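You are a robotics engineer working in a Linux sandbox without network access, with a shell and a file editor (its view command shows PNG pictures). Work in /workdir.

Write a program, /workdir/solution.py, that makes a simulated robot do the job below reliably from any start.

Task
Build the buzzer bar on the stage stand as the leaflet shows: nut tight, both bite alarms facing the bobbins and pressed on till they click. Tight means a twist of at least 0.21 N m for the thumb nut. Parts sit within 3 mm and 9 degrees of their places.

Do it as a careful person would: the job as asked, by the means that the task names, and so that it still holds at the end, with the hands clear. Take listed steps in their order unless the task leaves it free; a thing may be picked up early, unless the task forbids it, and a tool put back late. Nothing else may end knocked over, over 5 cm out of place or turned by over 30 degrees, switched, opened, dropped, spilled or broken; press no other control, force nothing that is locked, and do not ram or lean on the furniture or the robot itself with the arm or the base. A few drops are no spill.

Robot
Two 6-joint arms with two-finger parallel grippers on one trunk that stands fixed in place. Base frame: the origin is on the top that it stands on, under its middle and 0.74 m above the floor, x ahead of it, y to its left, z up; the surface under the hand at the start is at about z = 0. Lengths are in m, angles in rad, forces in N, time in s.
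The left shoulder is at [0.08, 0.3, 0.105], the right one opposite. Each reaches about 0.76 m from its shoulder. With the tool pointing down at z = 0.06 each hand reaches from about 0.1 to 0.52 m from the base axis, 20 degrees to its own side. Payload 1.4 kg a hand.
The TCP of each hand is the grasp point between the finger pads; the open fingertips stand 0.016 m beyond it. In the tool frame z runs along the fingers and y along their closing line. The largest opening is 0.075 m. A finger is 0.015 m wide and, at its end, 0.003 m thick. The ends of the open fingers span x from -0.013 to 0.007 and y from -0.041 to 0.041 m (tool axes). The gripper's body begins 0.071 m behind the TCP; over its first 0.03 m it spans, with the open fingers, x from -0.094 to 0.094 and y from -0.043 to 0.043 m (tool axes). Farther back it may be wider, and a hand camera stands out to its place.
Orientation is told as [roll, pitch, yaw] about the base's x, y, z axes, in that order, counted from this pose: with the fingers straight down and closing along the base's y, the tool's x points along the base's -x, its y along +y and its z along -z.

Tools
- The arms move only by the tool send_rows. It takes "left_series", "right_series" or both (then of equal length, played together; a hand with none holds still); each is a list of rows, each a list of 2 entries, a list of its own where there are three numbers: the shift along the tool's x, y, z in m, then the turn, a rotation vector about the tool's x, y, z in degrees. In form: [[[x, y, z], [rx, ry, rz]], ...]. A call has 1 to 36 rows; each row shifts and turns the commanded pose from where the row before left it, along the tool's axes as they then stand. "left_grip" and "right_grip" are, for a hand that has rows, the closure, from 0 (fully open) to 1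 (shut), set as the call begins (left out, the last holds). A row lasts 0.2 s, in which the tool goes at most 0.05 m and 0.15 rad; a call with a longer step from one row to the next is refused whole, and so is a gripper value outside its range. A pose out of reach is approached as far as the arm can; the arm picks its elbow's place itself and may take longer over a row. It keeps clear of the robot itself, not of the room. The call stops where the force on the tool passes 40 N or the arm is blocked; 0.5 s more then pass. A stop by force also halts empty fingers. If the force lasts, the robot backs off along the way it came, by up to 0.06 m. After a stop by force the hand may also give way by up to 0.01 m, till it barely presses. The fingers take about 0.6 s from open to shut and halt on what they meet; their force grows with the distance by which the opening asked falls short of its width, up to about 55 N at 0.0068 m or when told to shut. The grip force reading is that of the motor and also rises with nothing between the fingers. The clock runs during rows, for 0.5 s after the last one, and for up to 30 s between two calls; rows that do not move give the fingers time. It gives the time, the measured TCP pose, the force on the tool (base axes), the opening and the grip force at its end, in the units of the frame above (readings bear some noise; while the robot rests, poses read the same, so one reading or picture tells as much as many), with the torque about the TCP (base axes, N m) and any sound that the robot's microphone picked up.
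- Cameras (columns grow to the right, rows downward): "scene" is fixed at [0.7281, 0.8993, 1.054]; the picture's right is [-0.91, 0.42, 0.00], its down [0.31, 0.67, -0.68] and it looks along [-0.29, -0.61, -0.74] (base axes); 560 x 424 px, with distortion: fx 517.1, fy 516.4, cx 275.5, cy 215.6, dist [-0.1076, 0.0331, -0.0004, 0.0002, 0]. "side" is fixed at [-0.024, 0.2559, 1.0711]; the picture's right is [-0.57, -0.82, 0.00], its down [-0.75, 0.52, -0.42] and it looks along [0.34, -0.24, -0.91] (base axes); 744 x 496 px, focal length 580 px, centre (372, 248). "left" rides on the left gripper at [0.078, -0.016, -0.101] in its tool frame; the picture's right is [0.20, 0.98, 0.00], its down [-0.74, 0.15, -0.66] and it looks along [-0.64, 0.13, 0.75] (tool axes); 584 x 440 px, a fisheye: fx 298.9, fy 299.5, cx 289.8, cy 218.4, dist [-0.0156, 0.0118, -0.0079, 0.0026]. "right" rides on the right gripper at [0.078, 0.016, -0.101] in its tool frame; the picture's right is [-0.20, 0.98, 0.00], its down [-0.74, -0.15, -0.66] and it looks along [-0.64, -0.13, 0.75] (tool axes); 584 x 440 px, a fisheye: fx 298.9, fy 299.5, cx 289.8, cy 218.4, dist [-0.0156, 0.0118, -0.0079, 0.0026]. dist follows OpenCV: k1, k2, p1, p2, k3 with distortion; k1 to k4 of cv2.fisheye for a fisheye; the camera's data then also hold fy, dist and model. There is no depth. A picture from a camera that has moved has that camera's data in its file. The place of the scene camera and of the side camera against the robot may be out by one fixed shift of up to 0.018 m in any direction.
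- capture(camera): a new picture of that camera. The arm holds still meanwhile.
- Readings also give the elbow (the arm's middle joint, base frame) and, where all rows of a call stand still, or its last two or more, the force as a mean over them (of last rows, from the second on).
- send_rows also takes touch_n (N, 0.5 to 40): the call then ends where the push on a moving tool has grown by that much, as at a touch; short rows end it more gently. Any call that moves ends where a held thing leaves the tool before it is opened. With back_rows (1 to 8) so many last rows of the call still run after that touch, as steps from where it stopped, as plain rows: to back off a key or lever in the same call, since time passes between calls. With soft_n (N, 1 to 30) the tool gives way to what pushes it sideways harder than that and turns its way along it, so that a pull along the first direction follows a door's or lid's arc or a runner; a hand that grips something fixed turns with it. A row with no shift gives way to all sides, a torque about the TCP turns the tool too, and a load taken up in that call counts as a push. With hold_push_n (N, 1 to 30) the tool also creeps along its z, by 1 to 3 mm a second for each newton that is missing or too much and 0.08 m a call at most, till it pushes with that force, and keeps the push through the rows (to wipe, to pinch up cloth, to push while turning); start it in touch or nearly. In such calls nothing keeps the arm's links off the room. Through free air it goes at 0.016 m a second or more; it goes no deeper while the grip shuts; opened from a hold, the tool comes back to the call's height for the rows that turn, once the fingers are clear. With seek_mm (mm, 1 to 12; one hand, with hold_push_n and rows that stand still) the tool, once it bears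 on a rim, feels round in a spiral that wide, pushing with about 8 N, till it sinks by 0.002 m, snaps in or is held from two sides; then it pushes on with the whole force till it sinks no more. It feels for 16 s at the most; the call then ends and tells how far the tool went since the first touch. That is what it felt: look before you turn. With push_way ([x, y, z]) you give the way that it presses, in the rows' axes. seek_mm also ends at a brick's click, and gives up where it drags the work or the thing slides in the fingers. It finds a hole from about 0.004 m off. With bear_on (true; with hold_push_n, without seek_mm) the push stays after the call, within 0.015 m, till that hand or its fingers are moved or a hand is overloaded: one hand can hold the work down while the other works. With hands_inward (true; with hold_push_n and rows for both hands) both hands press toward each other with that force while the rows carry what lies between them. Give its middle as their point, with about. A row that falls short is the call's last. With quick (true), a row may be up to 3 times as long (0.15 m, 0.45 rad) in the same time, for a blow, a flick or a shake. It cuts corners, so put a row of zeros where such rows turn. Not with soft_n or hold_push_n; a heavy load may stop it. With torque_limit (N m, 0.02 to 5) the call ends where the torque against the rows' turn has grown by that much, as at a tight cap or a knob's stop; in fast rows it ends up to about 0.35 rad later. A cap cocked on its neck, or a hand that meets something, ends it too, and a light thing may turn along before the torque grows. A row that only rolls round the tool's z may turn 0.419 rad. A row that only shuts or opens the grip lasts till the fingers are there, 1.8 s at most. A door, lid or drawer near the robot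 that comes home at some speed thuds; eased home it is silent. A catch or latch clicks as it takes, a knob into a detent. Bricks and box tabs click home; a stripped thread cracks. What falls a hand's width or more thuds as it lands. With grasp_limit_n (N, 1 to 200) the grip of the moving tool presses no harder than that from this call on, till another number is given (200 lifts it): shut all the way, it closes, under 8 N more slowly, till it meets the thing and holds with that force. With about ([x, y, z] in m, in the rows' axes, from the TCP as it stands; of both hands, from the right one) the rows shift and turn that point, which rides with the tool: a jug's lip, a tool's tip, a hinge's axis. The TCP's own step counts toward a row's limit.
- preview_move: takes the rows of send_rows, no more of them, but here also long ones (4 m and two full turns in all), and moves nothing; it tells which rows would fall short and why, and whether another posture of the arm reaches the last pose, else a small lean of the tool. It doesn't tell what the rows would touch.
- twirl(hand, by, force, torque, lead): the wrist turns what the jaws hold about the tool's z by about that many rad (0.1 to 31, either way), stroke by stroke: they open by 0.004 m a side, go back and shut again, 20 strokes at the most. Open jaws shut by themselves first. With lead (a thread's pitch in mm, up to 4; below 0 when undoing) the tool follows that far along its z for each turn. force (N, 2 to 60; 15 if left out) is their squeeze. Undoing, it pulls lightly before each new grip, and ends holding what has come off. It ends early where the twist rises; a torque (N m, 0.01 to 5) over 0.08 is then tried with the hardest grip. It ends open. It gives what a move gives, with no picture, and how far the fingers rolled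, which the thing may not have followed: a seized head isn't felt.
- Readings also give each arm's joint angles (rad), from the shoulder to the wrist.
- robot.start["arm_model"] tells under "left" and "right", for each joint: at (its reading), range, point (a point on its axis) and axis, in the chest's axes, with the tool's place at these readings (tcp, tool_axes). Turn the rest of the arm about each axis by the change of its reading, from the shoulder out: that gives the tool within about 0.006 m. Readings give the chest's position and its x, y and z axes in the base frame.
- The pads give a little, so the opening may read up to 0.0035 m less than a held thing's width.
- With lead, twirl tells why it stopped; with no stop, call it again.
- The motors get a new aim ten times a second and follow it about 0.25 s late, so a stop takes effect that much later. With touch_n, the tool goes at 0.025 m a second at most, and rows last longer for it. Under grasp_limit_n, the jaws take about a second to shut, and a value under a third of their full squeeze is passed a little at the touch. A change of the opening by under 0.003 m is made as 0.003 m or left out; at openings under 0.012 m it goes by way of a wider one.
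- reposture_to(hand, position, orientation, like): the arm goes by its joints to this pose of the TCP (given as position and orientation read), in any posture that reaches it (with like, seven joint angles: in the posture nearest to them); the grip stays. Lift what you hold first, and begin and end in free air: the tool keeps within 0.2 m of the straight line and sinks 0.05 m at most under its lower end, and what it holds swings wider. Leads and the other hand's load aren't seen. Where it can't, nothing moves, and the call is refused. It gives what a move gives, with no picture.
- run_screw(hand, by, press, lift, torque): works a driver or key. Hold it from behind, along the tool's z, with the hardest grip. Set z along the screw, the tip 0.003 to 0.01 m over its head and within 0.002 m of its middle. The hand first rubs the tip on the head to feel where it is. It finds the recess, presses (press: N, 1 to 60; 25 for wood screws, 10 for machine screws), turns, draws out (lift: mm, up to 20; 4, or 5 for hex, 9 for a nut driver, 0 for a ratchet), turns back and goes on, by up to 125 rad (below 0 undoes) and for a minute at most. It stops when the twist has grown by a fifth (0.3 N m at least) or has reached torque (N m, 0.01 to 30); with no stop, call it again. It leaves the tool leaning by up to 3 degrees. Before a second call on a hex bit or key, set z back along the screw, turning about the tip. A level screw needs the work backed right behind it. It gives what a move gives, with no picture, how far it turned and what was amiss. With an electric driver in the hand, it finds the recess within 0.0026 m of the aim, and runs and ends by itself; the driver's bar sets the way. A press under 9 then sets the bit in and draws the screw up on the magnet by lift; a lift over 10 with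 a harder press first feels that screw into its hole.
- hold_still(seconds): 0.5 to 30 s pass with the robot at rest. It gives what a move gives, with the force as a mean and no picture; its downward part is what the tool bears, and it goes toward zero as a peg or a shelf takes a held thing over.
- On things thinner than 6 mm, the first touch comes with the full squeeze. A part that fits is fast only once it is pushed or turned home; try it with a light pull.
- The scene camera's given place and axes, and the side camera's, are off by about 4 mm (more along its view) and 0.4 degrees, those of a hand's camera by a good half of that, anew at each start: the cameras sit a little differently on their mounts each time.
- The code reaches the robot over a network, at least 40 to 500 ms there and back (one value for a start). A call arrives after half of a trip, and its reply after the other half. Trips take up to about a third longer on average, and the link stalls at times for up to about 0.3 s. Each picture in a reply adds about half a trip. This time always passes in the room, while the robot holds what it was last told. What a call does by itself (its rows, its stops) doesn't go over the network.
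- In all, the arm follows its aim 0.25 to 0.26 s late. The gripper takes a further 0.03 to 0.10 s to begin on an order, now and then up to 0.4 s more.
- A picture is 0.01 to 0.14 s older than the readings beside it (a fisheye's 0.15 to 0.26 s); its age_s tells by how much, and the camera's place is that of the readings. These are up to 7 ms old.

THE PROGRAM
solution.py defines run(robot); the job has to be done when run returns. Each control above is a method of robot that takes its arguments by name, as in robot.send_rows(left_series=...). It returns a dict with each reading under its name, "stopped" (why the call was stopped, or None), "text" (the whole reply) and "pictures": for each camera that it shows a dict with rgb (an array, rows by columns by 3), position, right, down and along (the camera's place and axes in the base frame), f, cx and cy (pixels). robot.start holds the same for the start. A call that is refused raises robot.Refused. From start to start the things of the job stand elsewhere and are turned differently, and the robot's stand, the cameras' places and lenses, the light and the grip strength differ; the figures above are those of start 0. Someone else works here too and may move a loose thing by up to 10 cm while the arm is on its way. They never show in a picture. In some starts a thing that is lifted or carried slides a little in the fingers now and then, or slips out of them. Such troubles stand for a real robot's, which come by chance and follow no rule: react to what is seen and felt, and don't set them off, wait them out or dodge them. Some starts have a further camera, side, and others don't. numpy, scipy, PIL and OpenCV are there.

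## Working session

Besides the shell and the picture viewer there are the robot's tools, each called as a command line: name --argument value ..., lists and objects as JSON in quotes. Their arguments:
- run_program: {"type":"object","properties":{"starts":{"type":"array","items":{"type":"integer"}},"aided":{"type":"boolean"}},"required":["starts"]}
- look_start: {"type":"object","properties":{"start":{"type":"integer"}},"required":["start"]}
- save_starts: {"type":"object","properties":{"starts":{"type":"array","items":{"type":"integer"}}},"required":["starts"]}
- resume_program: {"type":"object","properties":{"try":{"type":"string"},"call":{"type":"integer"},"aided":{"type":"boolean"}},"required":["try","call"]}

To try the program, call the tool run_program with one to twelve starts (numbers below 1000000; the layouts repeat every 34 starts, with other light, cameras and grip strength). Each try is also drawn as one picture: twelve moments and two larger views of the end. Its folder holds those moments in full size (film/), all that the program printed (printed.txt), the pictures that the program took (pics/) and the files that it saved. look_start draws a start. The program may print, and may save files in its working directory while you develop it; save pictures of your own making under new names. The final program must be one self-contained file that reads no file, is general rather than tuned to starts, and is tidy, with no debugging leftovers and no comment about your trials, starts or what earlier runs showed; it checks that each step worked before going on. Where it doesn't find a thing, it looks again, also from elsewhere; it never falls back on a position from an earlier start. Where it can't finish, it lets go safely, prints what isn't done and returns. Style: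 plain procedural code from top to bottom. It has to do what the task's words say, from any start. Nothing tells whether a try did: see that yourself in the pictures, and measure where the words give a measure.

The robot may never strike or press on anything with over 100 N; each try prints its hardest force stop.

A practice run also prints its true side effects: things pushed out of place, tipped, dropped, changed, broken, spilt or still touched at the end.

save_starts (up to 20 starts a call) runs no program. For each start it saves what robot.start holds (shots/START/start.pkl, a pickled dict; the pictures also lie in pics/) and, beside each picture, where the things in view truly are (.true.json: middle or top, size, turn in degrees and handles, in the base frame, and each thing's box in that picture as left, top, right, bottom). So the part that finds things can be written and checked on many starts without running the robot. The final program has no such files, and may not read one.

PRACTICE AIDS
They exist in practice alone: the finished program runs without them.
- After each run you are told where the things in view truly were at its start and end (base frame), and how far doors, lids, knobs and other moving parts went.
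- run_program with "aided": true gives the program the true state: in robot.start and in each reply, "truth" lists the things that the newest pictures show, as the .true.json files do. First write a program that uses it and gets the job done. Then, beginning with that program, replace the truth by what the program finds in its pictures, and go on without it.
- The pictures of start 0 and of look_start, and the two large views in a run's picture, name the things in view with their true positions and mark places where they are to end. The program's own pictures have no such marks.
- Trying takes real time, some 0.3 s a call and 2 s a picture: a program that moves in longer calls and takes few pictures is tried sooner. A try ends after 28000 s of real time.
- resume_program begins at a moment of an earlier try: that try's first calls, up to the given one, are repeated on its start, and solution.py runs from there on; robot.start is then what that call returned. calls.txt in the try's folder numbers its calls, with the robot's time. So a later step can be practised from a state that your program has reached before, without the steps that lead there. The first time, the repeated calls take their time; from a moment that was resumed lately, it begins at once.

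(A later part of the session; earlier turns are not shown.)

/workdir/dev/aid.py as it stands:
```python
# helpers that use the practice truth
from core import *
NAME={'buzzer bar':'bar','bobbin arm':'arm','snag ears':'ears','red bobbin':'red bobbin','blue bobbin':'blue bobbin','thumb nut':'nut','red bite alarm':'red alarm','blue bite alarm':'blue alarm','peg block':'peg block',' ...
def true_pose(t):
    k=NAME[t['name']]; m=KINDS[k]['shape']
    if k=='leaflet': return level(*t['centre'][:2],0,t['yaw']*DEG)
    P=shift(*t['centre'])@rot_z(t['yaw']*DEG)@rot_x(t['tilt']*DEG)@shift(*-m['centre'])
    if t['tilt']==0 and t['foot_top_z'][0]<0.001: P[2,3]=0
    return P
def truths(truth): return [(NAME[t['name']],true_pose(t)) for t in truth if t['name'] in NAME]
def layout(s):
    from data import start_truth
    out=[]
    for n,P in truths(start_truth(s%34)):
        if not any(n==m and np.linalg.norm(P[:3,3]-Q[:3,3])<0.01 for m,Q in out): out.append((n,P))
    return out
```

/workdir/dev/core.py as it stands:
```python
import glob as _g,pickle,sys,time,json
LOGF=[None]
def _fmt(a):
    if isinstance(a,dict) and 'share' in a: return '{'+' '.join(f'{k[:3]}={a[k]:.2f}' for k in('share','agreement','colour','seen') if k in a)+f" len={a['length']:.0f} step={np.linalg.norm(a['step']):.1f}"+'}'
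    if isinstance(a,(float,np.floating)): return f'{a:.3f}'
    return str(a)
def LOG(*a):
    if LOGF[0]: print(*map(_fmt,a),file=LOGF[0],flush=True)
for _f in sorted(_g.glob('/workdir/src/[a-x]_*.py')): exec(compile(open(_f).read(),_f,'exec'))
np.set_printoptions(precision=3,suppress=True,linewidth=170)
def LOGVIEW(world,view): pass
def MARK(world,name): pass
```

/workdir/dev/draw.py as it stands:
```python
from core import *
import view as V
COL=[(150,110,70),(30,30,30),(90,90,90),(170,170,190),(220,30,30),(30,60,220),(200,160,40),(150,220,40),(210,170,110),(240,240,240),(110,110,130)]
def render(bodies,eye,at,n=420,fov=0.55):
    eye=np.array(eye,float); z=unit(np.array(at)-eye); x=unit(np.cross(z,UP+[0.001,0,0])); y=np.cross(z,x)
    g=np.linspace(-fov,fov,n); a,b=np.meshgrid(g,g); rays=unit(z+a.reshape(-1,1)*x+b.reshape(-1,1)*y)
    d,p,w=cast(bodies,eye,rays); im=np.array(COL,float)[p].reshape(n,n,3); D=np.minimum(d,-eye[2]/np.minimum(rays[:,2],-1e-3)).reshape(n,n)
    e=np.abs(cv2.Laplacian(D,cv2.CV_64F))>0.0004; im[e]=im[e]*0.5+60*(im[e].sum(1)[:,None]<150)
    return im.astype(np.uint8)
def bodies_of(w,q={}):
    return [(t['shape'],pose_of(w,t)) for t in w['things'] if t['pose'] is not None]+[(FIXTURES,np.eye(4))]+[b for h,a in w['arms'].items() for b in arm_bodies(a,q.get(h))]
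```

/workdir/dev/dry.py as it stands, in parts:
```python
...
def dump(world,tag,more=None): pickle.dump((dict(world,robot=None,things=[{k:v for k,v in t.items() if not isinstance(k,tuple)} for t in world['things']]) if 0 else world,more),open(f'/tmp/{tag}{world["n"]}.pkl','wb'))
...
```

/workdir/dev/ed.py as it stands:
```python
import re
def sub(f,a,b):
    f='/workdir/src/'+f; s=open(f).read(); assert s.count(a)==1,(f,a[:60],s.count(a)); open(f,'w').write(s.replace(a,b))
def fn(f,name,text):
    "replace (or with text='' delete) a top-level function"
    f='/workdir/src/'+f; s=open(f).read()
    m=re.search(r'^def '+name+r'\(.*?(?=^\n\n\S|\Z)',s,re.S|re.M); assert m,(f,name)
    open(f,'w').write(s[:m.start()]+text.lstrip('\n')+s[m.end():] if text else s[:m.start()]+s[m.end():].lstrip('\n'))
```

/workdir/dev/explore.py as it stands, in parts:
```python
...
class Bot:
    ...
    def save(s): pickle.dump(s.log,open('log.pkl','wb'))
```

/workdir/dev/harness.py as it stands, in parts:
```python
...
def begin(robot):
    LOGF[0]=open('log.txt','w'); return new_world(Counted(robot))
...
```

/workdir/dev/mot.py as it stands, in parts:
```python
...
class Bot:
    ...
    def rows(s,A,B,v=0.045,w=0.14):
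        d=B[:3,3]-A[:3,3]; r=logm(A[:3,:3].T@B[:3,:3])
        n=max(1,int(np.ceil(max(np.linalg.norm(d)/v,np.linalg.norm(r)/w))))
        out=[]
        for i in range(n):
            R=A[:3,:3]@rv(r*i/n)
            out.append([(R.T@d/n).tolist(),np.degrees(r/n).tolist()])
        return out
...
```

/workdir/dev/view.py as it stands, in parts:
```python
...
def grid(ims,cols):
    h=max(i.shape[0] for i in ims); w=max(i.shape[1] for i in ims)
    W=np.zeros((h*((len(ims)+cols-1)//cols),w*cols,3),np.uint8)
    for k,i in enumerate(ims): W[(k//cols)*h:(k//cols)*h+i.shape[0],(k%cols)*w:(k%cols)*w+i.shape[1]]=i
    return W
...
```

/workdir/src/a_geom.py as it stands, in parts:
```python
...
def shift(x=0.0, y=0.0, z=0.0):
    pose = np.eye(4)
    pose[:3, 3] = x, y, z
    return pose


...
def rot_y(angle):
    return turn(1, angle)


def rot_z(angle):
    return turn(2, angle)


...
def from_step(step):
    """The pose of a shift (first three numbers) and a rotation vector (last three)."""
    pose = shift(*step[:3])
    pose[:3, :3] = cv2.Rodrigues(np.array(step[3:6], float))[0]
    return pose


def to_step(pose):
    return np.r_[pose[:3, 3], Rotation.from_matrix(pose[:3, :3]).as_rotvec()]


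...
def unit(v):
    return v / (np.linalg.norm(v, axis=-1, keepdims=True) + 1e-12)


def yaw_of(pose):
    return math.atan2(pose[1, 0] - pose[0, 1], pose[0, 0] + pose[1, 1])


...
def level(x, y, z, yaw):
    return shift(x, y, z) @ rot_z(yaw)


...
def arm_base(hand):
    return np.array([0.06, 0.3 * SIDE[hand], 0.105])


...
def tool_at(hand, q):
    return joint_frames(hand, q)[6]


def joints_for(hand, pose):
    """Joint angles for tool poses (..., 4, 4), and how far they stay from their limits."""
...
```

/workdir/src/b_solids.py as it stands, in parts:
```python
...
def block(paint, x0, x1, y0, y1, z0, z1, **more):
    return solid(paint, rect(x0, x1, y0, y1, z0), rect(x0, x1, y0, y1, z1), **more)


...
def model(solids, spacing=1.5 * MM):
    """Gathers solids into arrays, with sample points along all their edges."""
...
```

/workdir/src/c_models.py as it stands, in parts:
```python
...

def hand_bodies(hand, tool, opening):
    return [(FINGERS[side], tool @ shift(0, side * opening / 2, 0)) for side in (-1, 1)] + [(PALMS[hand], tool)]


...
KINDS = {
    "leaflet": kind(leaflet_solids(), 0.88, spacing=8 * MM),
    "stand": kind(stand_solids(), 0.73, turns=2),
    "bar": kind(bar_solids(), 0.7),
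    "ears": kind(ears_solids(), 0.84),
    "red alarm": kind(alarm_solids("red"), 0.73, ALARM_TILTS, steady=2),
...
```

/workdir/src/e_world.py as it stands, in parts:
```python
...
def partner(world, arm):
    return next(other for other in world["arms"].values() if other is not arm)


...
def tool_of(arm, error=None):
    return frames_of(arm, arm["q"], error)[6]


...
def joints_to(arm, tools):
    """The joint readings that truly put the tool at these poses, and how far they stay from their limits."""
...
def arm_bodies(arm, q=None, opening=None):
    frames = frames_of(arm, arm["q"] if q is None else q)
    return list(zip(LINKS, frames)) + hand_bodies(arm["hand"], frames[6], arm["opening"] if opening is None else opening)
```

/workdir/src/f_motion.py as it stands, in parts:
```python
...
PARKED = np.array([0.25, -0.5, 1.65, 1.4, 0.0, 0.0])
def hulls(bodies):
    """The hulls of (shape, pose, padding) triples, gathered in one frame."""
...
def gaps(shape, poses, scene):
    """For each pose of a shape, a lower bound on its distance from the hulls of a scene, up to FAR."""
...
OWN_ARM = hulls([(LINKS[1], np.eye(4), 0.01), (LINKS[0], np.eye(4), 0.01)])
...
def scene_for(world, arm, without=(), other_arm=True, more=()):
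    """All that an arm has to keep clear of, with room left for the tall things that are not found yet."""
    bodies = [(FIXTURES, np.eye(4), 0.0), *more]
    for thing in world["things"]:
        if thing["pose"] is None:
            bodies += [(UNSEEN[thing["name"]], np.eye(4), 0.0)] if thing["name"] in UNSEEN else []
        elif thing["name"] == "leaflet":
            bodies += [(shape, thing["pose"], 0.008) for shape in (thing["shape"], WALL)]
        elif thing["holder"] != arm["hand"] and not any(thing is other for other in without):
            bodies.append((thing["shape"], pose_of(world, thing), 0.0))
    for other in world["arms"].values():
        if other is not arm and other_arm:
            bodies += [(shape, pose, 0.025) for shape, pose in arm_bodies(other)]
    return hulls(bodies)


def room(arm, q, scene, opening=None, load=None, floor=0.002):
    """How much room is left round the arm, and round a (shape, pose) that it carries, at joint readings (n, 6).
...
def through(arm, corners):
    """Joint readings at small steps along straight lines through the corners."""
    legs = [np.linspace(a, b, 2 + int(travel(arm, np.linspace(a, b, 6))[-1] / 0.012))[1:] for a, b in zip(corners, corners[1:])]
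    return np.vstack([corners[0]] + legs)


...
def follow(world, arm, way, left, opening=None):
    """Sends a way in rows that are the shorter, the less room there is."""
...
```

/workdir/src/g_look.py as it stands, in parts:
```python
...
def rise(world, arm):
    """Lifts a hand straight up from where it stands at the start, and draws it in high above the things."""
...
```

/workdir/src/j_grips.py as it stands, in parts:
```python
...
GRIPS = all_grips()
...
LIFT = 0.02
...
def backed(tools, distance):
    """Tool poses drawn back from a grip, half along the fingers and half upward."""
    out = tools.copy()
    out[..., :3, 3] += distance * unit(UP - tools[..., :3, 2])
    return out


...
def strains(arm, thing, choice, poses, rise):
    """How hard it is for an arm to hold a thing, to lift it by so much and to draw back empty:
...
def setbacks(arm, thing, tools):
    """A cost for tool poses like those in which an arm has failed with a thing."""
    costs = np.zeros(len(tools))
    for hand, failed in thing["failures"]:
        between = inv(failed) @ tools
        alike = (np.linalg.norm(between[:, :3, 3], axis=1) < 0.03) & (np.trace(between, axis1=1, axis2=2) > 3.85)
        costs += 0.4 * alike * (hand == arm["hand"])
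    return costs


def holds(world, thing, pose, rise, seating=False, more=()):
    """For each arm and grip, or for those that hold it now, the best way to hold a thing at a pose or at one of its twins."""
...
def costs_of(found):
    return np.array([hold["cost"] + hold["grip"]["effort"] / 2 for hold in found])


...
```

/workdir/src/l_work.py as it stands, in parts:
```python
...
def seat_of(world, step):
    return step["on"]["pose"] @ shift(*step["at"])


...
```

View /workdir/pics/a.png

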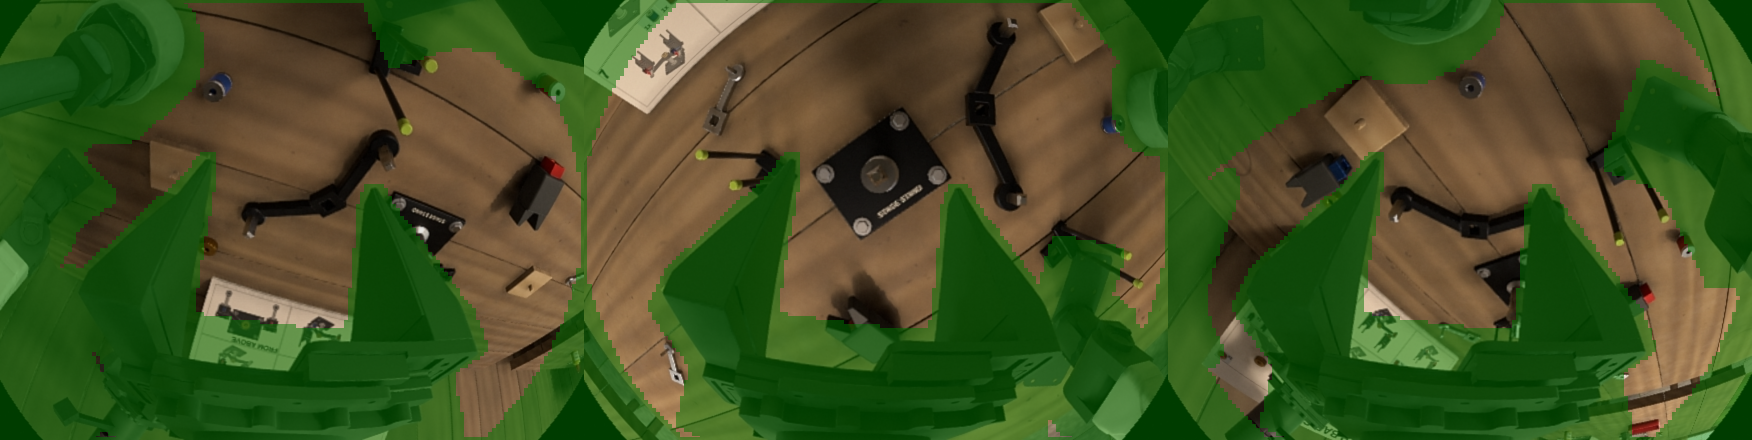

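```bash
cd /workdir; grep -n "HALT\|^PICK arm\|^go" runs/015_start5/log.txt | sed -n '/PICK arm/,$p' | cut -c1-230 | head -24; grep -n "out of reach\|meet" runs/015_start5/calls.txt | head -3 | cut -c1-400; grep -h "meet" runs/0*/log.txt | cut -c1-200 | awk '{print $1}' | sort | uniq -c; grep -c meet runs/0*/log.txt
```

```text
425:PICK arm right 0.173 0.041 0.000 [ 0.004 -0.048  0.019  2.125  1.433 -0.88 ] [0.17  0.315 0.019]
426:go right 0.640
427:HALT None ['row 16 (row 16: the arm would meet the other arm; short by 0.007 m and 0.017 rad)'] [-3.7, -13.0, -1.3]
428:PICK arm right 0.573 0.041 0.000 [ 0.004 -0.048  0.019  2.125  1.433 -0.88 ] [0.17  0.315 0.019]
429:go right 0.024
430:HALT None ['row 2 (row 2: the arm would meet the other arm; short by 0.006 m and 0.017 rad)'] [3.4, 9.5, 2.0]
431:PICK arm right 0.973 0.041 0.000 [ 0.004 -0.048  0.019  2.125  1.433 -0.88 ] [0.17  0.315 0.019]
432:go right 0.006
433:HALT None ['row 1 (row 1: the arm would meet the other arm; short by 0.007 m and 0.017 rad)'] [0.7, 1.0, 0.2]
434:PICK arm right 0.232 0.048 0.000 [ 0.02  -0.     0.019 -2.996  0.     0.945] [0.194 0.27  0.019]
435:go right 0.187
448:HALT None ['row 1 (row 1: the arm would meet the other arm; short by 0.006 m and 0.0 rad)'] [0.5, 2.2, 1.9]
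449:PICK arm right 1.364 0.041 0.000 [ 0.004 -0.048  0.019  2.125  1.433 -0.88 ] [0.17  0.315 0.019]
450:go right 0.175
451:HALT None ['row 9 (row 9: the arm would meet the other arm; short by 0.005 m and 0.105 rad)'] [-1.8, -4.9, -1.3]
452:PICK arm right 0.628 0.048 0.000 [ 0.02  -0.     0.019 -2.996  0.     0.945] [0.194 0.269 0.019]
453:go right 0.104
466:HALT None ['row 1 (row 1: the arm would meet the other arm; short by 0.008 m and 0.0 rad)'] [1.1, 0.5, 1.7]
467:PICK arm right 1.767 0.041 0.000 [ 0.004 -0.048  0.019  2.125  1.433 -0.88 ] [0.17  0.315 0.019]
468:go right 0.214
469:HALT None ['row 15 (row 15: the arm would meet the other arm; short by 0.01 m and 0.0 rad)'] [3.0, 4.8, 1.6]
470:PICK arm right 2.168 0.041 0.000 [ 0.004 -0.048  0.019  2.125  1.433 -0.88 ] [0.17  0.315 0.019]
471:go right 0.023
472:HALT None ['row 1 (row 1: the arm would meet the other arm; short by 0.011 m and 0.0 rad)'] [1.5, 0.9, 0.8]
     13 HALT
runs/008_start0/log.txt:0
runs/009_start0/log.txt:0
runs/010_start0/log.txt:0
runs/011_start0/log.txt:0
runs/012_start0/log.txt:0
runs/013_start0/log.txt:0
runs/014_start0/log.txt:0
runs/014_start1/log.txt:0
runs/014_start18/log.txt:0
runs/014_start2/log.txt:0
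runs/015_start0/log.txt:0
runs/015_start18/log.txt:1
runs/015_start2/log.txt:0
runs/015_start5/log.txt:12
```

```bash
cd /workdir; tail -n 5 runs/015_start5/calls.txt | cut -c1-300; ls runs/015_start5/marks; grep -n "LOST" -B12 -A3 runs/015_start18/log.txt | grep -v "^[0-9]*-   " | cut -c1-170 | head -40
```

```text
193 490.1 s send_rows
194 496.0 s send_rows
195 497.2 s send_rows
196 497.6 s capture
197 499.3 s send_rows
124.pkl
140.pkl
156.pkl
169.pkl
18.pkl
41.pkl
52.pkl
72.pkl
364-at grip [-0.45  -0.442  0.766 -0.617 -3.364  1.771] [1.9, 4.3, 0.1]
365-closed 28.500 29.400 32.600
366-look 40 right
372-FIT nut 0.626
373-go right 0.652
374-HALT stopped in row 4 (right hand): the held thing left the tool; the commanded pose is now the measured one [] [-1.7, -3.1, -1.5]
375:LOST nut
376-go right 0.423
377-look 41 right
--
1331-at grip [-0.303  0.515  0.196  3.934 -0.505  0.282] [0.2, 0.6, 0.4]
1332-closed 41.600 41.400 33.700
1333-look 117 right
1339-PUT blue alarm [ 0.302 -0.239  0.   ]
1340-go right 0.537
1341-HALT stopped in row 5 (right hand): the held thing left the tool; the commanded pose is now the measured one [] [-5.2, -1.7, -3.0]
1342:LOST blue alarm
1343-go right 0.126
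1344-look 118 right
```

```bash
cd /workdir; cat > solution.py <<'E'
import sys; sys.path.insert(0,'/workdir/dev')
from harness import *
def run(robot):
    world=begin(robot); L,R=world['arms']['left'],world['arms']['right']; rng=np.random.default_rng(int(robot.start['left_position'][2]*1e4))
    for a in (L,R): rise(world,a)
    out=[]
    for lq in ([0.7,*PARKED[1:]],[1.5,*PARKED[1:]],[0.1,*PARKED[1:]],[0.5,0.2,1.3,0.6,0.8,0.5]):
        way=through(L,[L['q'],np.array(lq)]); follow(world,L,way,np.full(len(way),0.05))
        n=0
        while n<70:
            if lq[1]<0: p=[rng.uniform(0.08,0.24),rng.uniform(0.15,0.4),rng.uniform(0.02,0.12)]
            else: p=tool_of(L)[:3,3]+rng.normal(size=3)*0.06
            T=level(*p,rng.uniform(-3.2,3.2))@rot_y(rng.uniform(-0.8,0.8))@DOWN
            q,m=joints_for('right',T)
            if m<0.05: continue
            q1,m1=joints_for('right',shift(0.1,-0.12,0.03)@T)
            if m1<0.05: continue
            Q=np.vstack([np.linspace(R['q'],q1,7)[1:],np.linspace(q1,q,31)[1:]]); rows=[]; aim=R['aim']
            for t in tool_at('right',Q):
                s=to_step(inv(aim)@t); rows.append([np.round(s[:3],4).tolist(),np.round(s[3:]/DEG,1).tolist()]); aim=aim@from_step(np.r_[rows[-1][0],np.radians(rows[-1][1])])
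            try: r=robot.preview_move(right_series=rows)
            except robot.Refused as e: r=dict(text='REF'+str(e))
            out.append((L['q'].copy(),Q,r['text'],{k:v for k,v in r.items() if k not in('text','pictures')})); n+=1
    pickle.dump(out,open('guard.pkl','wb'))
E
```

```text
(no output)
```

run_program --starts '[0]'

```text
start 0: the simulator could not run this start; take another
```

run_program --starts '[1]'

```text
start 1: the simulator could not run this start; take another
```

```bash
cd /workdir; ls -lt runs | head -6; for d in $(ls -dt runs/* | head -2); do echo == $d; ls -la $d | head -14; tail -n 3 $d/calls.txt 2>/dev/null; tail -n 5 $d/printed.txt 2>/dev/null; tail -n 3 $d/log.txt 2>/dev/null; done; ps aux --sort=-%cpu | head -5 | cut -c1-160; free -m
```

```text
total 128
drwxr-xr-x 4 agent agent 4096 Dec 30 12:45 017_start1
drwxr-xr-x 4 agent agent 4096 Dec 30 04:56 016_start0
drwxr-xr-x 6 agent agent 4096 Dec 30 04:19 015_start0
drwxr-xr-x 6 agent agent 4096 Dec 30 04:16 015_start18
drwxr-xr-x 6 agent agent 4096 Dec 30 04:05 015_start5
== runs/017_start1
total 28
drwxr-xr-x  4 agent agent  4096 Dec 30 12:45 .
drwxr-xr-x 34 agent agent  4096 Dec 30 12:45 ..
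drwxr-xr-x  2 agent agent 12288 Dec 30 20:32 .link
-rw-r--r--  1 agent agent     0 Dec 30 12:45 log.txt
drwxr-xr-x  2 agent agent  4096 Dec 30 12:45 pics
-rw-r--r--  1 agent agent     0 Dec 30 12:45 printed.txt
-rw-r--r--  1 agent agent  1493 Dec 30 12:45 solution.py
== runs/016_start0
total 28
drwxr-xr-x  4 agent agent  4096 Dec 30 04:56 .
drwxr-xr-x 34 agent agent  4096 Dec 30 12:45 ..
drwxr-xr-x  2 agent agent 12288 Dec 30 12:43 .link
-rw-r--r--  1 agent agent     0 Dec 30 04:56 log.txt
drwxr-xr-x  2 agent agent  4096 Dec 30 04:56 pics
-rw-r--r--  1 agent agent     0 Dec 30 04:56 printed.txt
-rw-r--r--  1 agent agent  1493 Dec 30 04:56 solution.py
USER       PID %CPU %MEM    VSZ   RSS TTY      STAT START   TIME COMMAND
root         1  0.1  0.3  65948 13700 ?        S<Ll Dec29   2:43 /process_api --firecracker-init --addr 0.0.0.0:2024 --max-ws-buffer-size 32768 --block-local-co
root        41  0.0  0.0      0     0 ?        S    Dec29   0:07 [kcompactd0]
root      5607  0.0  0.0      0     0 ?        I    04:50   0:02 [kworker/0:2-virtio_vsock]
               total        used        free      shared  buff/cache   available
Mem:            3984         240        3835          13          66        3744
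Swap:              0           0           0
```

```bash
cd /workdir/dev; cat > t9.py <<'E'
from core import *
rng=np.random.default_rng(0)
for lq in ([0.7,*PARKED[1:]],[0.5,0.2,1.3,0.6,0.8,0.5]):
    n=0
    for k in range(3000):
        p=[rng.uniform(0.08,0.24),rng.uniform(0.15,0.4),rng.uniform(0.02,0.12)] if lq[1]<0 else tool_at('left',np.array(lq))[:3,3]+rng.normal(size=3)*0.06
        T=level(*p,rng.uniform(-3.2,3.2))@rot_y(rng.uniform(-0.8,0.8))@DOWN
        n+=joints_for('right',T)[1]>=0.05 and joints_for('right',shift(0.1,-0.12,0.03)@T)[1]>=0.05
    print(lq[:2],n,tool_at('left',np.array(lq))[:3,3])
E
timeout 100 python3 t9.py; ls ../runs/017_start1/.link | wc -l
```

```text
[0.7, np.float64(-0.5)] 197 [0.205 0.422 0.268]
[0.5, 0.2] 0 [0.523 0.434 0.304]
436
```

```bash
cd /workdir/dev; cat >> harness.py <<'E'
import faulthandler
def watchdog(seconds): faulthandler.dump_traceback_later(seconds,exit=True)
_begin,_load=begin,load
def begin(robot,seconds=2700): watchdog(seconds); return _begin(robot)
def load(robot,folder,n,seconds=1800): watchdog(seconds); return _load(robot,folder,n)
E
cat > t9.py <<'E'
from harness import *
from cu import getv
world=pickle.load(open('/workdir/runs/015_start5/marks/169.pkl','rb'))
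for t in world['things']+[world['probe']]: t.update(KINDS[t['name']])
L,R=world['arms']['left'],world['arms']['right']; th=world['steps'][2]['part']; print(L['q'],th['pose'][:3,3],yaw_of(th['pose']))
H=holds(world,th,th['pose'],LIFT); c=costs_of(H); G=costs_of(holds(world,th,seat_of(world,world['steps'][2]),0.044,True))
for k in np.argsort(c)[:40]:
    h=H[k]
    if c[k]==np.inf or k%3: continue
    T=h['pose']@h['grip']['pose']; a=h['arm']; q=joints_to(a,np.array([T,backed(T,0.016),backed(T,0.04)]))[0]
    print(a['hand'],round(c[k],2),round(G[k],2),T[:3,3],[room(a,q,hulls([(s,p,0.) for s,p in arm_bodies(partner(world,a),np.r_[sw,PARKED[1:]])]),0.045,floor=1) for sw in(0.7,1.5)])
print('left best',min(c[k] for k in range(len(H)) if H[k]['arm'] is L))
for T in (shift(0.17,0.315,0.019),shift(0.194,0.27,0.019)):
  for k,h in enumerate(H):
    if c[k]<np.inf and np.linalg.norm((h['pose']@h['grip']['pose'])[:3,3]-T[:3,3])<0.004 and h['cost']<0.25:
        T=h['pose']@h['grip']['pose']; q=joints_to(R,np.array([T,backed(T,0.016),backed(T,0.04)]))[0]
        print('chosen',h['cost'],[room(R,q,hulls([(s,p,0.) for s,p in arm_bodies(L,np.r_[sw,PARKED[1:]])]),0.045,floor=1) for sw in(0.7,1.1,1.5)])
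E
timeout 100 python3 t9.py; grep -n "meet" -B6 ../runs/015_start18/log.txt | grep -v "^[0-9]*-   " | cut -c1-150
```

```text
[-0.012 -0.019  1.866  1.361  0.015 -1.858] [0.208 0.284 0.   ] -2.3229766824294518
right 1.59 inf [0.21  0.286 0.019] [array([-0.013, -0.014, -0.014]), array([ 0.005, -0.004, -0.016])]
left best inf
chosen 0.17297297958250657 [array([-0.023, -0.016, -0.008]), array([-0.014, -0.009, -0.001]), array([0.001, 0.004, 0.009])]
chosen 0.2318149034634187 [array([-0.007, -0.01 , -0.015]), array([0.002, 0.005, 0.003]), array([-0.006, -0.008, -0.012])]
chosen 0.20774348516055569 [array([-0.014, -0.013, -0.012]), array([-0.004, -0.006, -0.009]), array([-0.011, -0.015, -0.019])]
346:HALT None ["row 1 (row 1: the arm would meet the robot's body; short by 0.004 m and 0.0 rad)"] [-0.5, -0.7, 1.8]
```

```bash
cd /workdir/dev; cat > e1.py <<'E'
from ed import *
sub('b_solids.py','''

def hand_bodies(''','''SHOULDER = model([block("hand", -60, 60, -25, 25, -50, 200, pose=rot_z(k * math.pi / 4), edges=False) for k in range(4)])


def hand_bodies(''')
sub('f_motion.py','''    for other in world["arms"].values():
        if other is not arm and other_arm:
            bodies += [(shape, pose, 0.025) for shape, pose in arm_bodies(other)]
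    return hulls(bodies)''','''    if other_arm:
        return hulls(bodies + [(shape, pose, 0.025) for shape, pose in arm_bodies(partner(world, arm))])
    return hulls(bodies + [(SHOULDER, shift(*arm_base(partner(world, arm)["hand"])), 0.0)])''')
sub('f_motion.py','''    """All that an arm has to keep clear of, with room left for the tall things that are not found yet."""''','''    """All that an arm has to keep clear of, with room left for the tall things that are not found yet.
    The other arm counts as it stands, or else only with what it cannot move out of the way."""''')
sub('j_grips.py','costs += 0.4 * alike','costs += 0.7 * alike')
E
python3 e1.py; cat > t9.py <<'E'
from harness import *
from draw import *
world=pickle.load(open('/workdir/runs/015_start5/marks/169.pkl','rb'))
for t in world['things']+[world['probe']]: t.update(KINDS[t['name']])
L,R=world['arms']['left'],world['arms']['right']; th=world['steps'][2]['part']
H=holds(world,th,th['pose'],LIFT); c=costs_of(H); print([(H[k]['arm']['hand'],round(c[k],2)) for k in np.argsort(c)[:6]])
S=strains(L,th,GRIPS['arm'],th['pose'][None],LIFT)[0,0]; rows=[]
for k in np.flatnonzero(S<np.inf):
    g=GRIPS['arm'][k]; T=th['pose']@g['pose']; q=joints_to(L,np.array([T,backed(T,0.02),backed(T,0.04)]))[0]
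    B=arm_bodies(L,q,0.04); up=inv(B[1][1]); sc=scene_for(world,L,[th],False); fx=hulls([(FIXTURES,np.eye(4),0.)])
    r=[min(gaps(s,p,sc).min() for s,p in B[5:]),min(gaps(s,p,fx).min() for s,p in B[5:]),min(gaps(s,up@p,OWN_ARM).min() for s,p in B[5:]),min(gaps(s,p,sc).min()-0.008 for s,p in B[2:5]),(inv(B[0][1])@B[4][1])[:,0,3].min()-0.05]
    rows.append((min(r),k,g['effort'],np.array(r),q[0]))
for r in sorted(rows,key=lambda r:-r[0])[:6]: print(*r[1:])
r=max(rows,key=lambda r:r[0]); b=bodies_of(world,{'left':r[4]})
V.save(V.grid([render(b,(0.55,0.35,0.45),(0.18,0.28,0.05)),render(bodies_of(world,{'left':PARKED+[1.2,0,0,0,0,0]}),(0.3,0.2,0.6),(0.2,0.2,0.0))],2))
E
timeout 100 python3 t9.py
```

```text
[('right', np.float64(0.82)), ('right', np.float64(1.4)), ('right', np.float64(1.46)), ('right', np.float64(1.59)), ('right', np.float64(inf)), ('right', np.float64(inf))]
192 2.007596123493896 [-0.005  0.05  -0.     0.014  0.124] [ 0.108 -0.263  2.513  1.021  0.07  -0.731]
5 0.11697777844051097 [-0.001  0.05  -0.008 -0.006  0.181] [-0.372  0.092  2.301  1.136 -0.107  0.338]
174 2.066987298107781 [-0.008  0.05  -0.009  0.035  0.096] [-0.049 -0.489  2.602  0.92  -0.182 -0.873]
40 0.6786061951567304 [ 0.009  0.049 -0.011 -0.011  0.165] [-0.343  0.082  2.364  1.161 -0.15   0.354]
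173 2.007596123493896 [-0.015  0.05   0.007  0.028  0.12 ] [ 0.091 -0.338  2.529  0.948 -0.044 -0.747]
193 2.007596123493896 [ 0.007  0.046 -0.015  0.028  0.102] [-0.022 -0.424  2.579  0.992 -0.049 -0.86 ]Traceback (most recent call last):
  File "/workdir/dev/e1.py", line 2, in <module>
    sub('b_solids.py','''
    ~~~^^^^^^^^^^^^^^^^^^
    
    
    ...<2 lines>...
    
    
    def hand_bodies(''')
    ^^^^^^^^^^^^^^^^^^^^
  File "/workdir/dev/ed.py", line 3, in sub
    f='/workdir/src/'+f; s=open(f).read(); assert s.count(a)==1,(f,a[:60],s.count(a)); open(f,'w').write(s.replace(a,b))
                                                  ^^^^^^^^^^^^^
AssertionError: ('/workdir/src/b_solids.py', '\n\ndef hand_bodies(', 0)
```

View /workdir/pics/a.png

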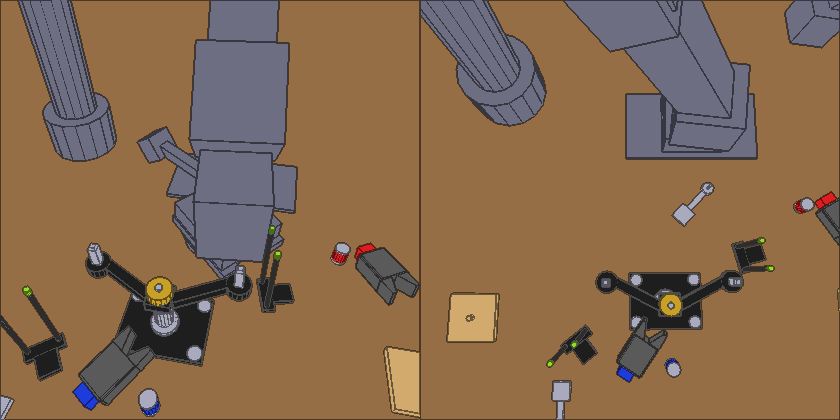

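```bash
cd /workdir/dev; sed -i "s/sub('b_solids.py'/sub('c_models.py'/" e1.py; grep -ln "def hand_bodies" ../src/*; python3 e1.py; cat > t9.py <<'E'
from core import *
from scipy.spatial import ConvexHull
rng=np.random.default_rng(0)
for name in ('ears','red alarm','arm','bar'):
    sh=KINDS[name]['shape']; lo,hi=sh['points'].min(0),sh['points'].max(0); X=rng.uniform(lo,hi,(200000,3))
    ins=np.any([(X@p[:,:3].T<p[:,3]).all(1) for p in sh['planes']],axis=0); com=X[ins].mean(0)
    P=sh['points'][ConvexHull(sh['points']).vertices]-com; D=unit(rng.normal(size=(1500,3)))
    for k in range(1500):
        p=P[(D@P.T).argmax(1)]; D=unit(D-0.1*(1-k/1510)*(p-(p*D).sum(1)[:,None]*D)/sh['size']*0.3)
    G=[]
    for d in D:
        for g in G:
            if g[0]@d>0.997: g[1]+=1; break
        else: G.append([d,1])
    print(name,com*1000)
    for d,n in sorted(G,key=lambda g:-g[1])[:8]:
        u=-d; print('   ',round(n/15),'%  rot_y',round(math.degrees(-math.asin(u[0]))),'@ rot_x',round(math.degrees(math.atan2(u[1],u[2]))),'h',round((P@d).max()*1000,1))
E
timeout 200 python3 t9.py
```

```text
../src/c_models.py
ears [ 0.092 15.882 24.727]
    31 %  rot_y 0 @ rot_x -91 h 13.4
    18 %  rot_y 0 @ rot_x 106 h 22.3
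    14 %  rot_y -68 @ rot_x 97 h 21.8
    13 %  rot_y 68 @ rot_x 98 h 21.6
    12 %  rot_y 0 @ rot_x 0 h 24.7
    6 %  rot_y -89 @ rot_x 180 h 23.3
    5 %  rot_y 89 @ rot_x 180 h 23.1
red alarm [-0.024 -0.176 40.908]
    30 %  rot_y 0 @ rot_x -90 h 13.9
    17 %  rot_y 90 @ rot_x 0 h 20.9
    16 %  rot_y -90 @ rot_x 0 h 20.8
    15 %  rot_y 0 @ rot_x 78 h 19.1
    9 %  rot_y 0 @ rot_x 90 h 19.3
    4 %  rot_y 0 @ rot_x 180 h 44.6
    3 %  rot_y 54 @ rot_x 90 h 23.6
    3 %  rot_y -54 @ rot_x 90 h 23.5
arm [ -0.014 -20.272   4.262]
    40 %  rot_y 0 @ rot_x 1 h 4.0
    17 %  rot_y 0 @ rot_x -164 h 12.2
    11 %  rot_y -70 @ rot_x 167 h 12.4
    11 %  rot_y 70 @ rot_x 167 h 12.5
    10 %  rot_y 86 @ rot_x 90 h 12.2
    9 %  rot_y -86 @ rot_x 90 h 12.1
    1 %  rot_y 0 @ rot_x -90 h 33.0
    0 %  rot_y -65 @ rot_x 176 h 12.6
bar [ -0.056 -17.884   8.67 ]
    37 %  rot_y 0 @ rot_x 0 h 8.7
    32 %  rot_y 0 @ rot_x -143 h 22.6
    16 %  rot_y 0 @ rot_x 110 h 26.7
    8 %  rot_y 0 @ rot_x 90 h 26.8
    8 %  rot_y 0 @ rot_x -90 h 32.2grep: ../src/__pycache__: Is a directory
```

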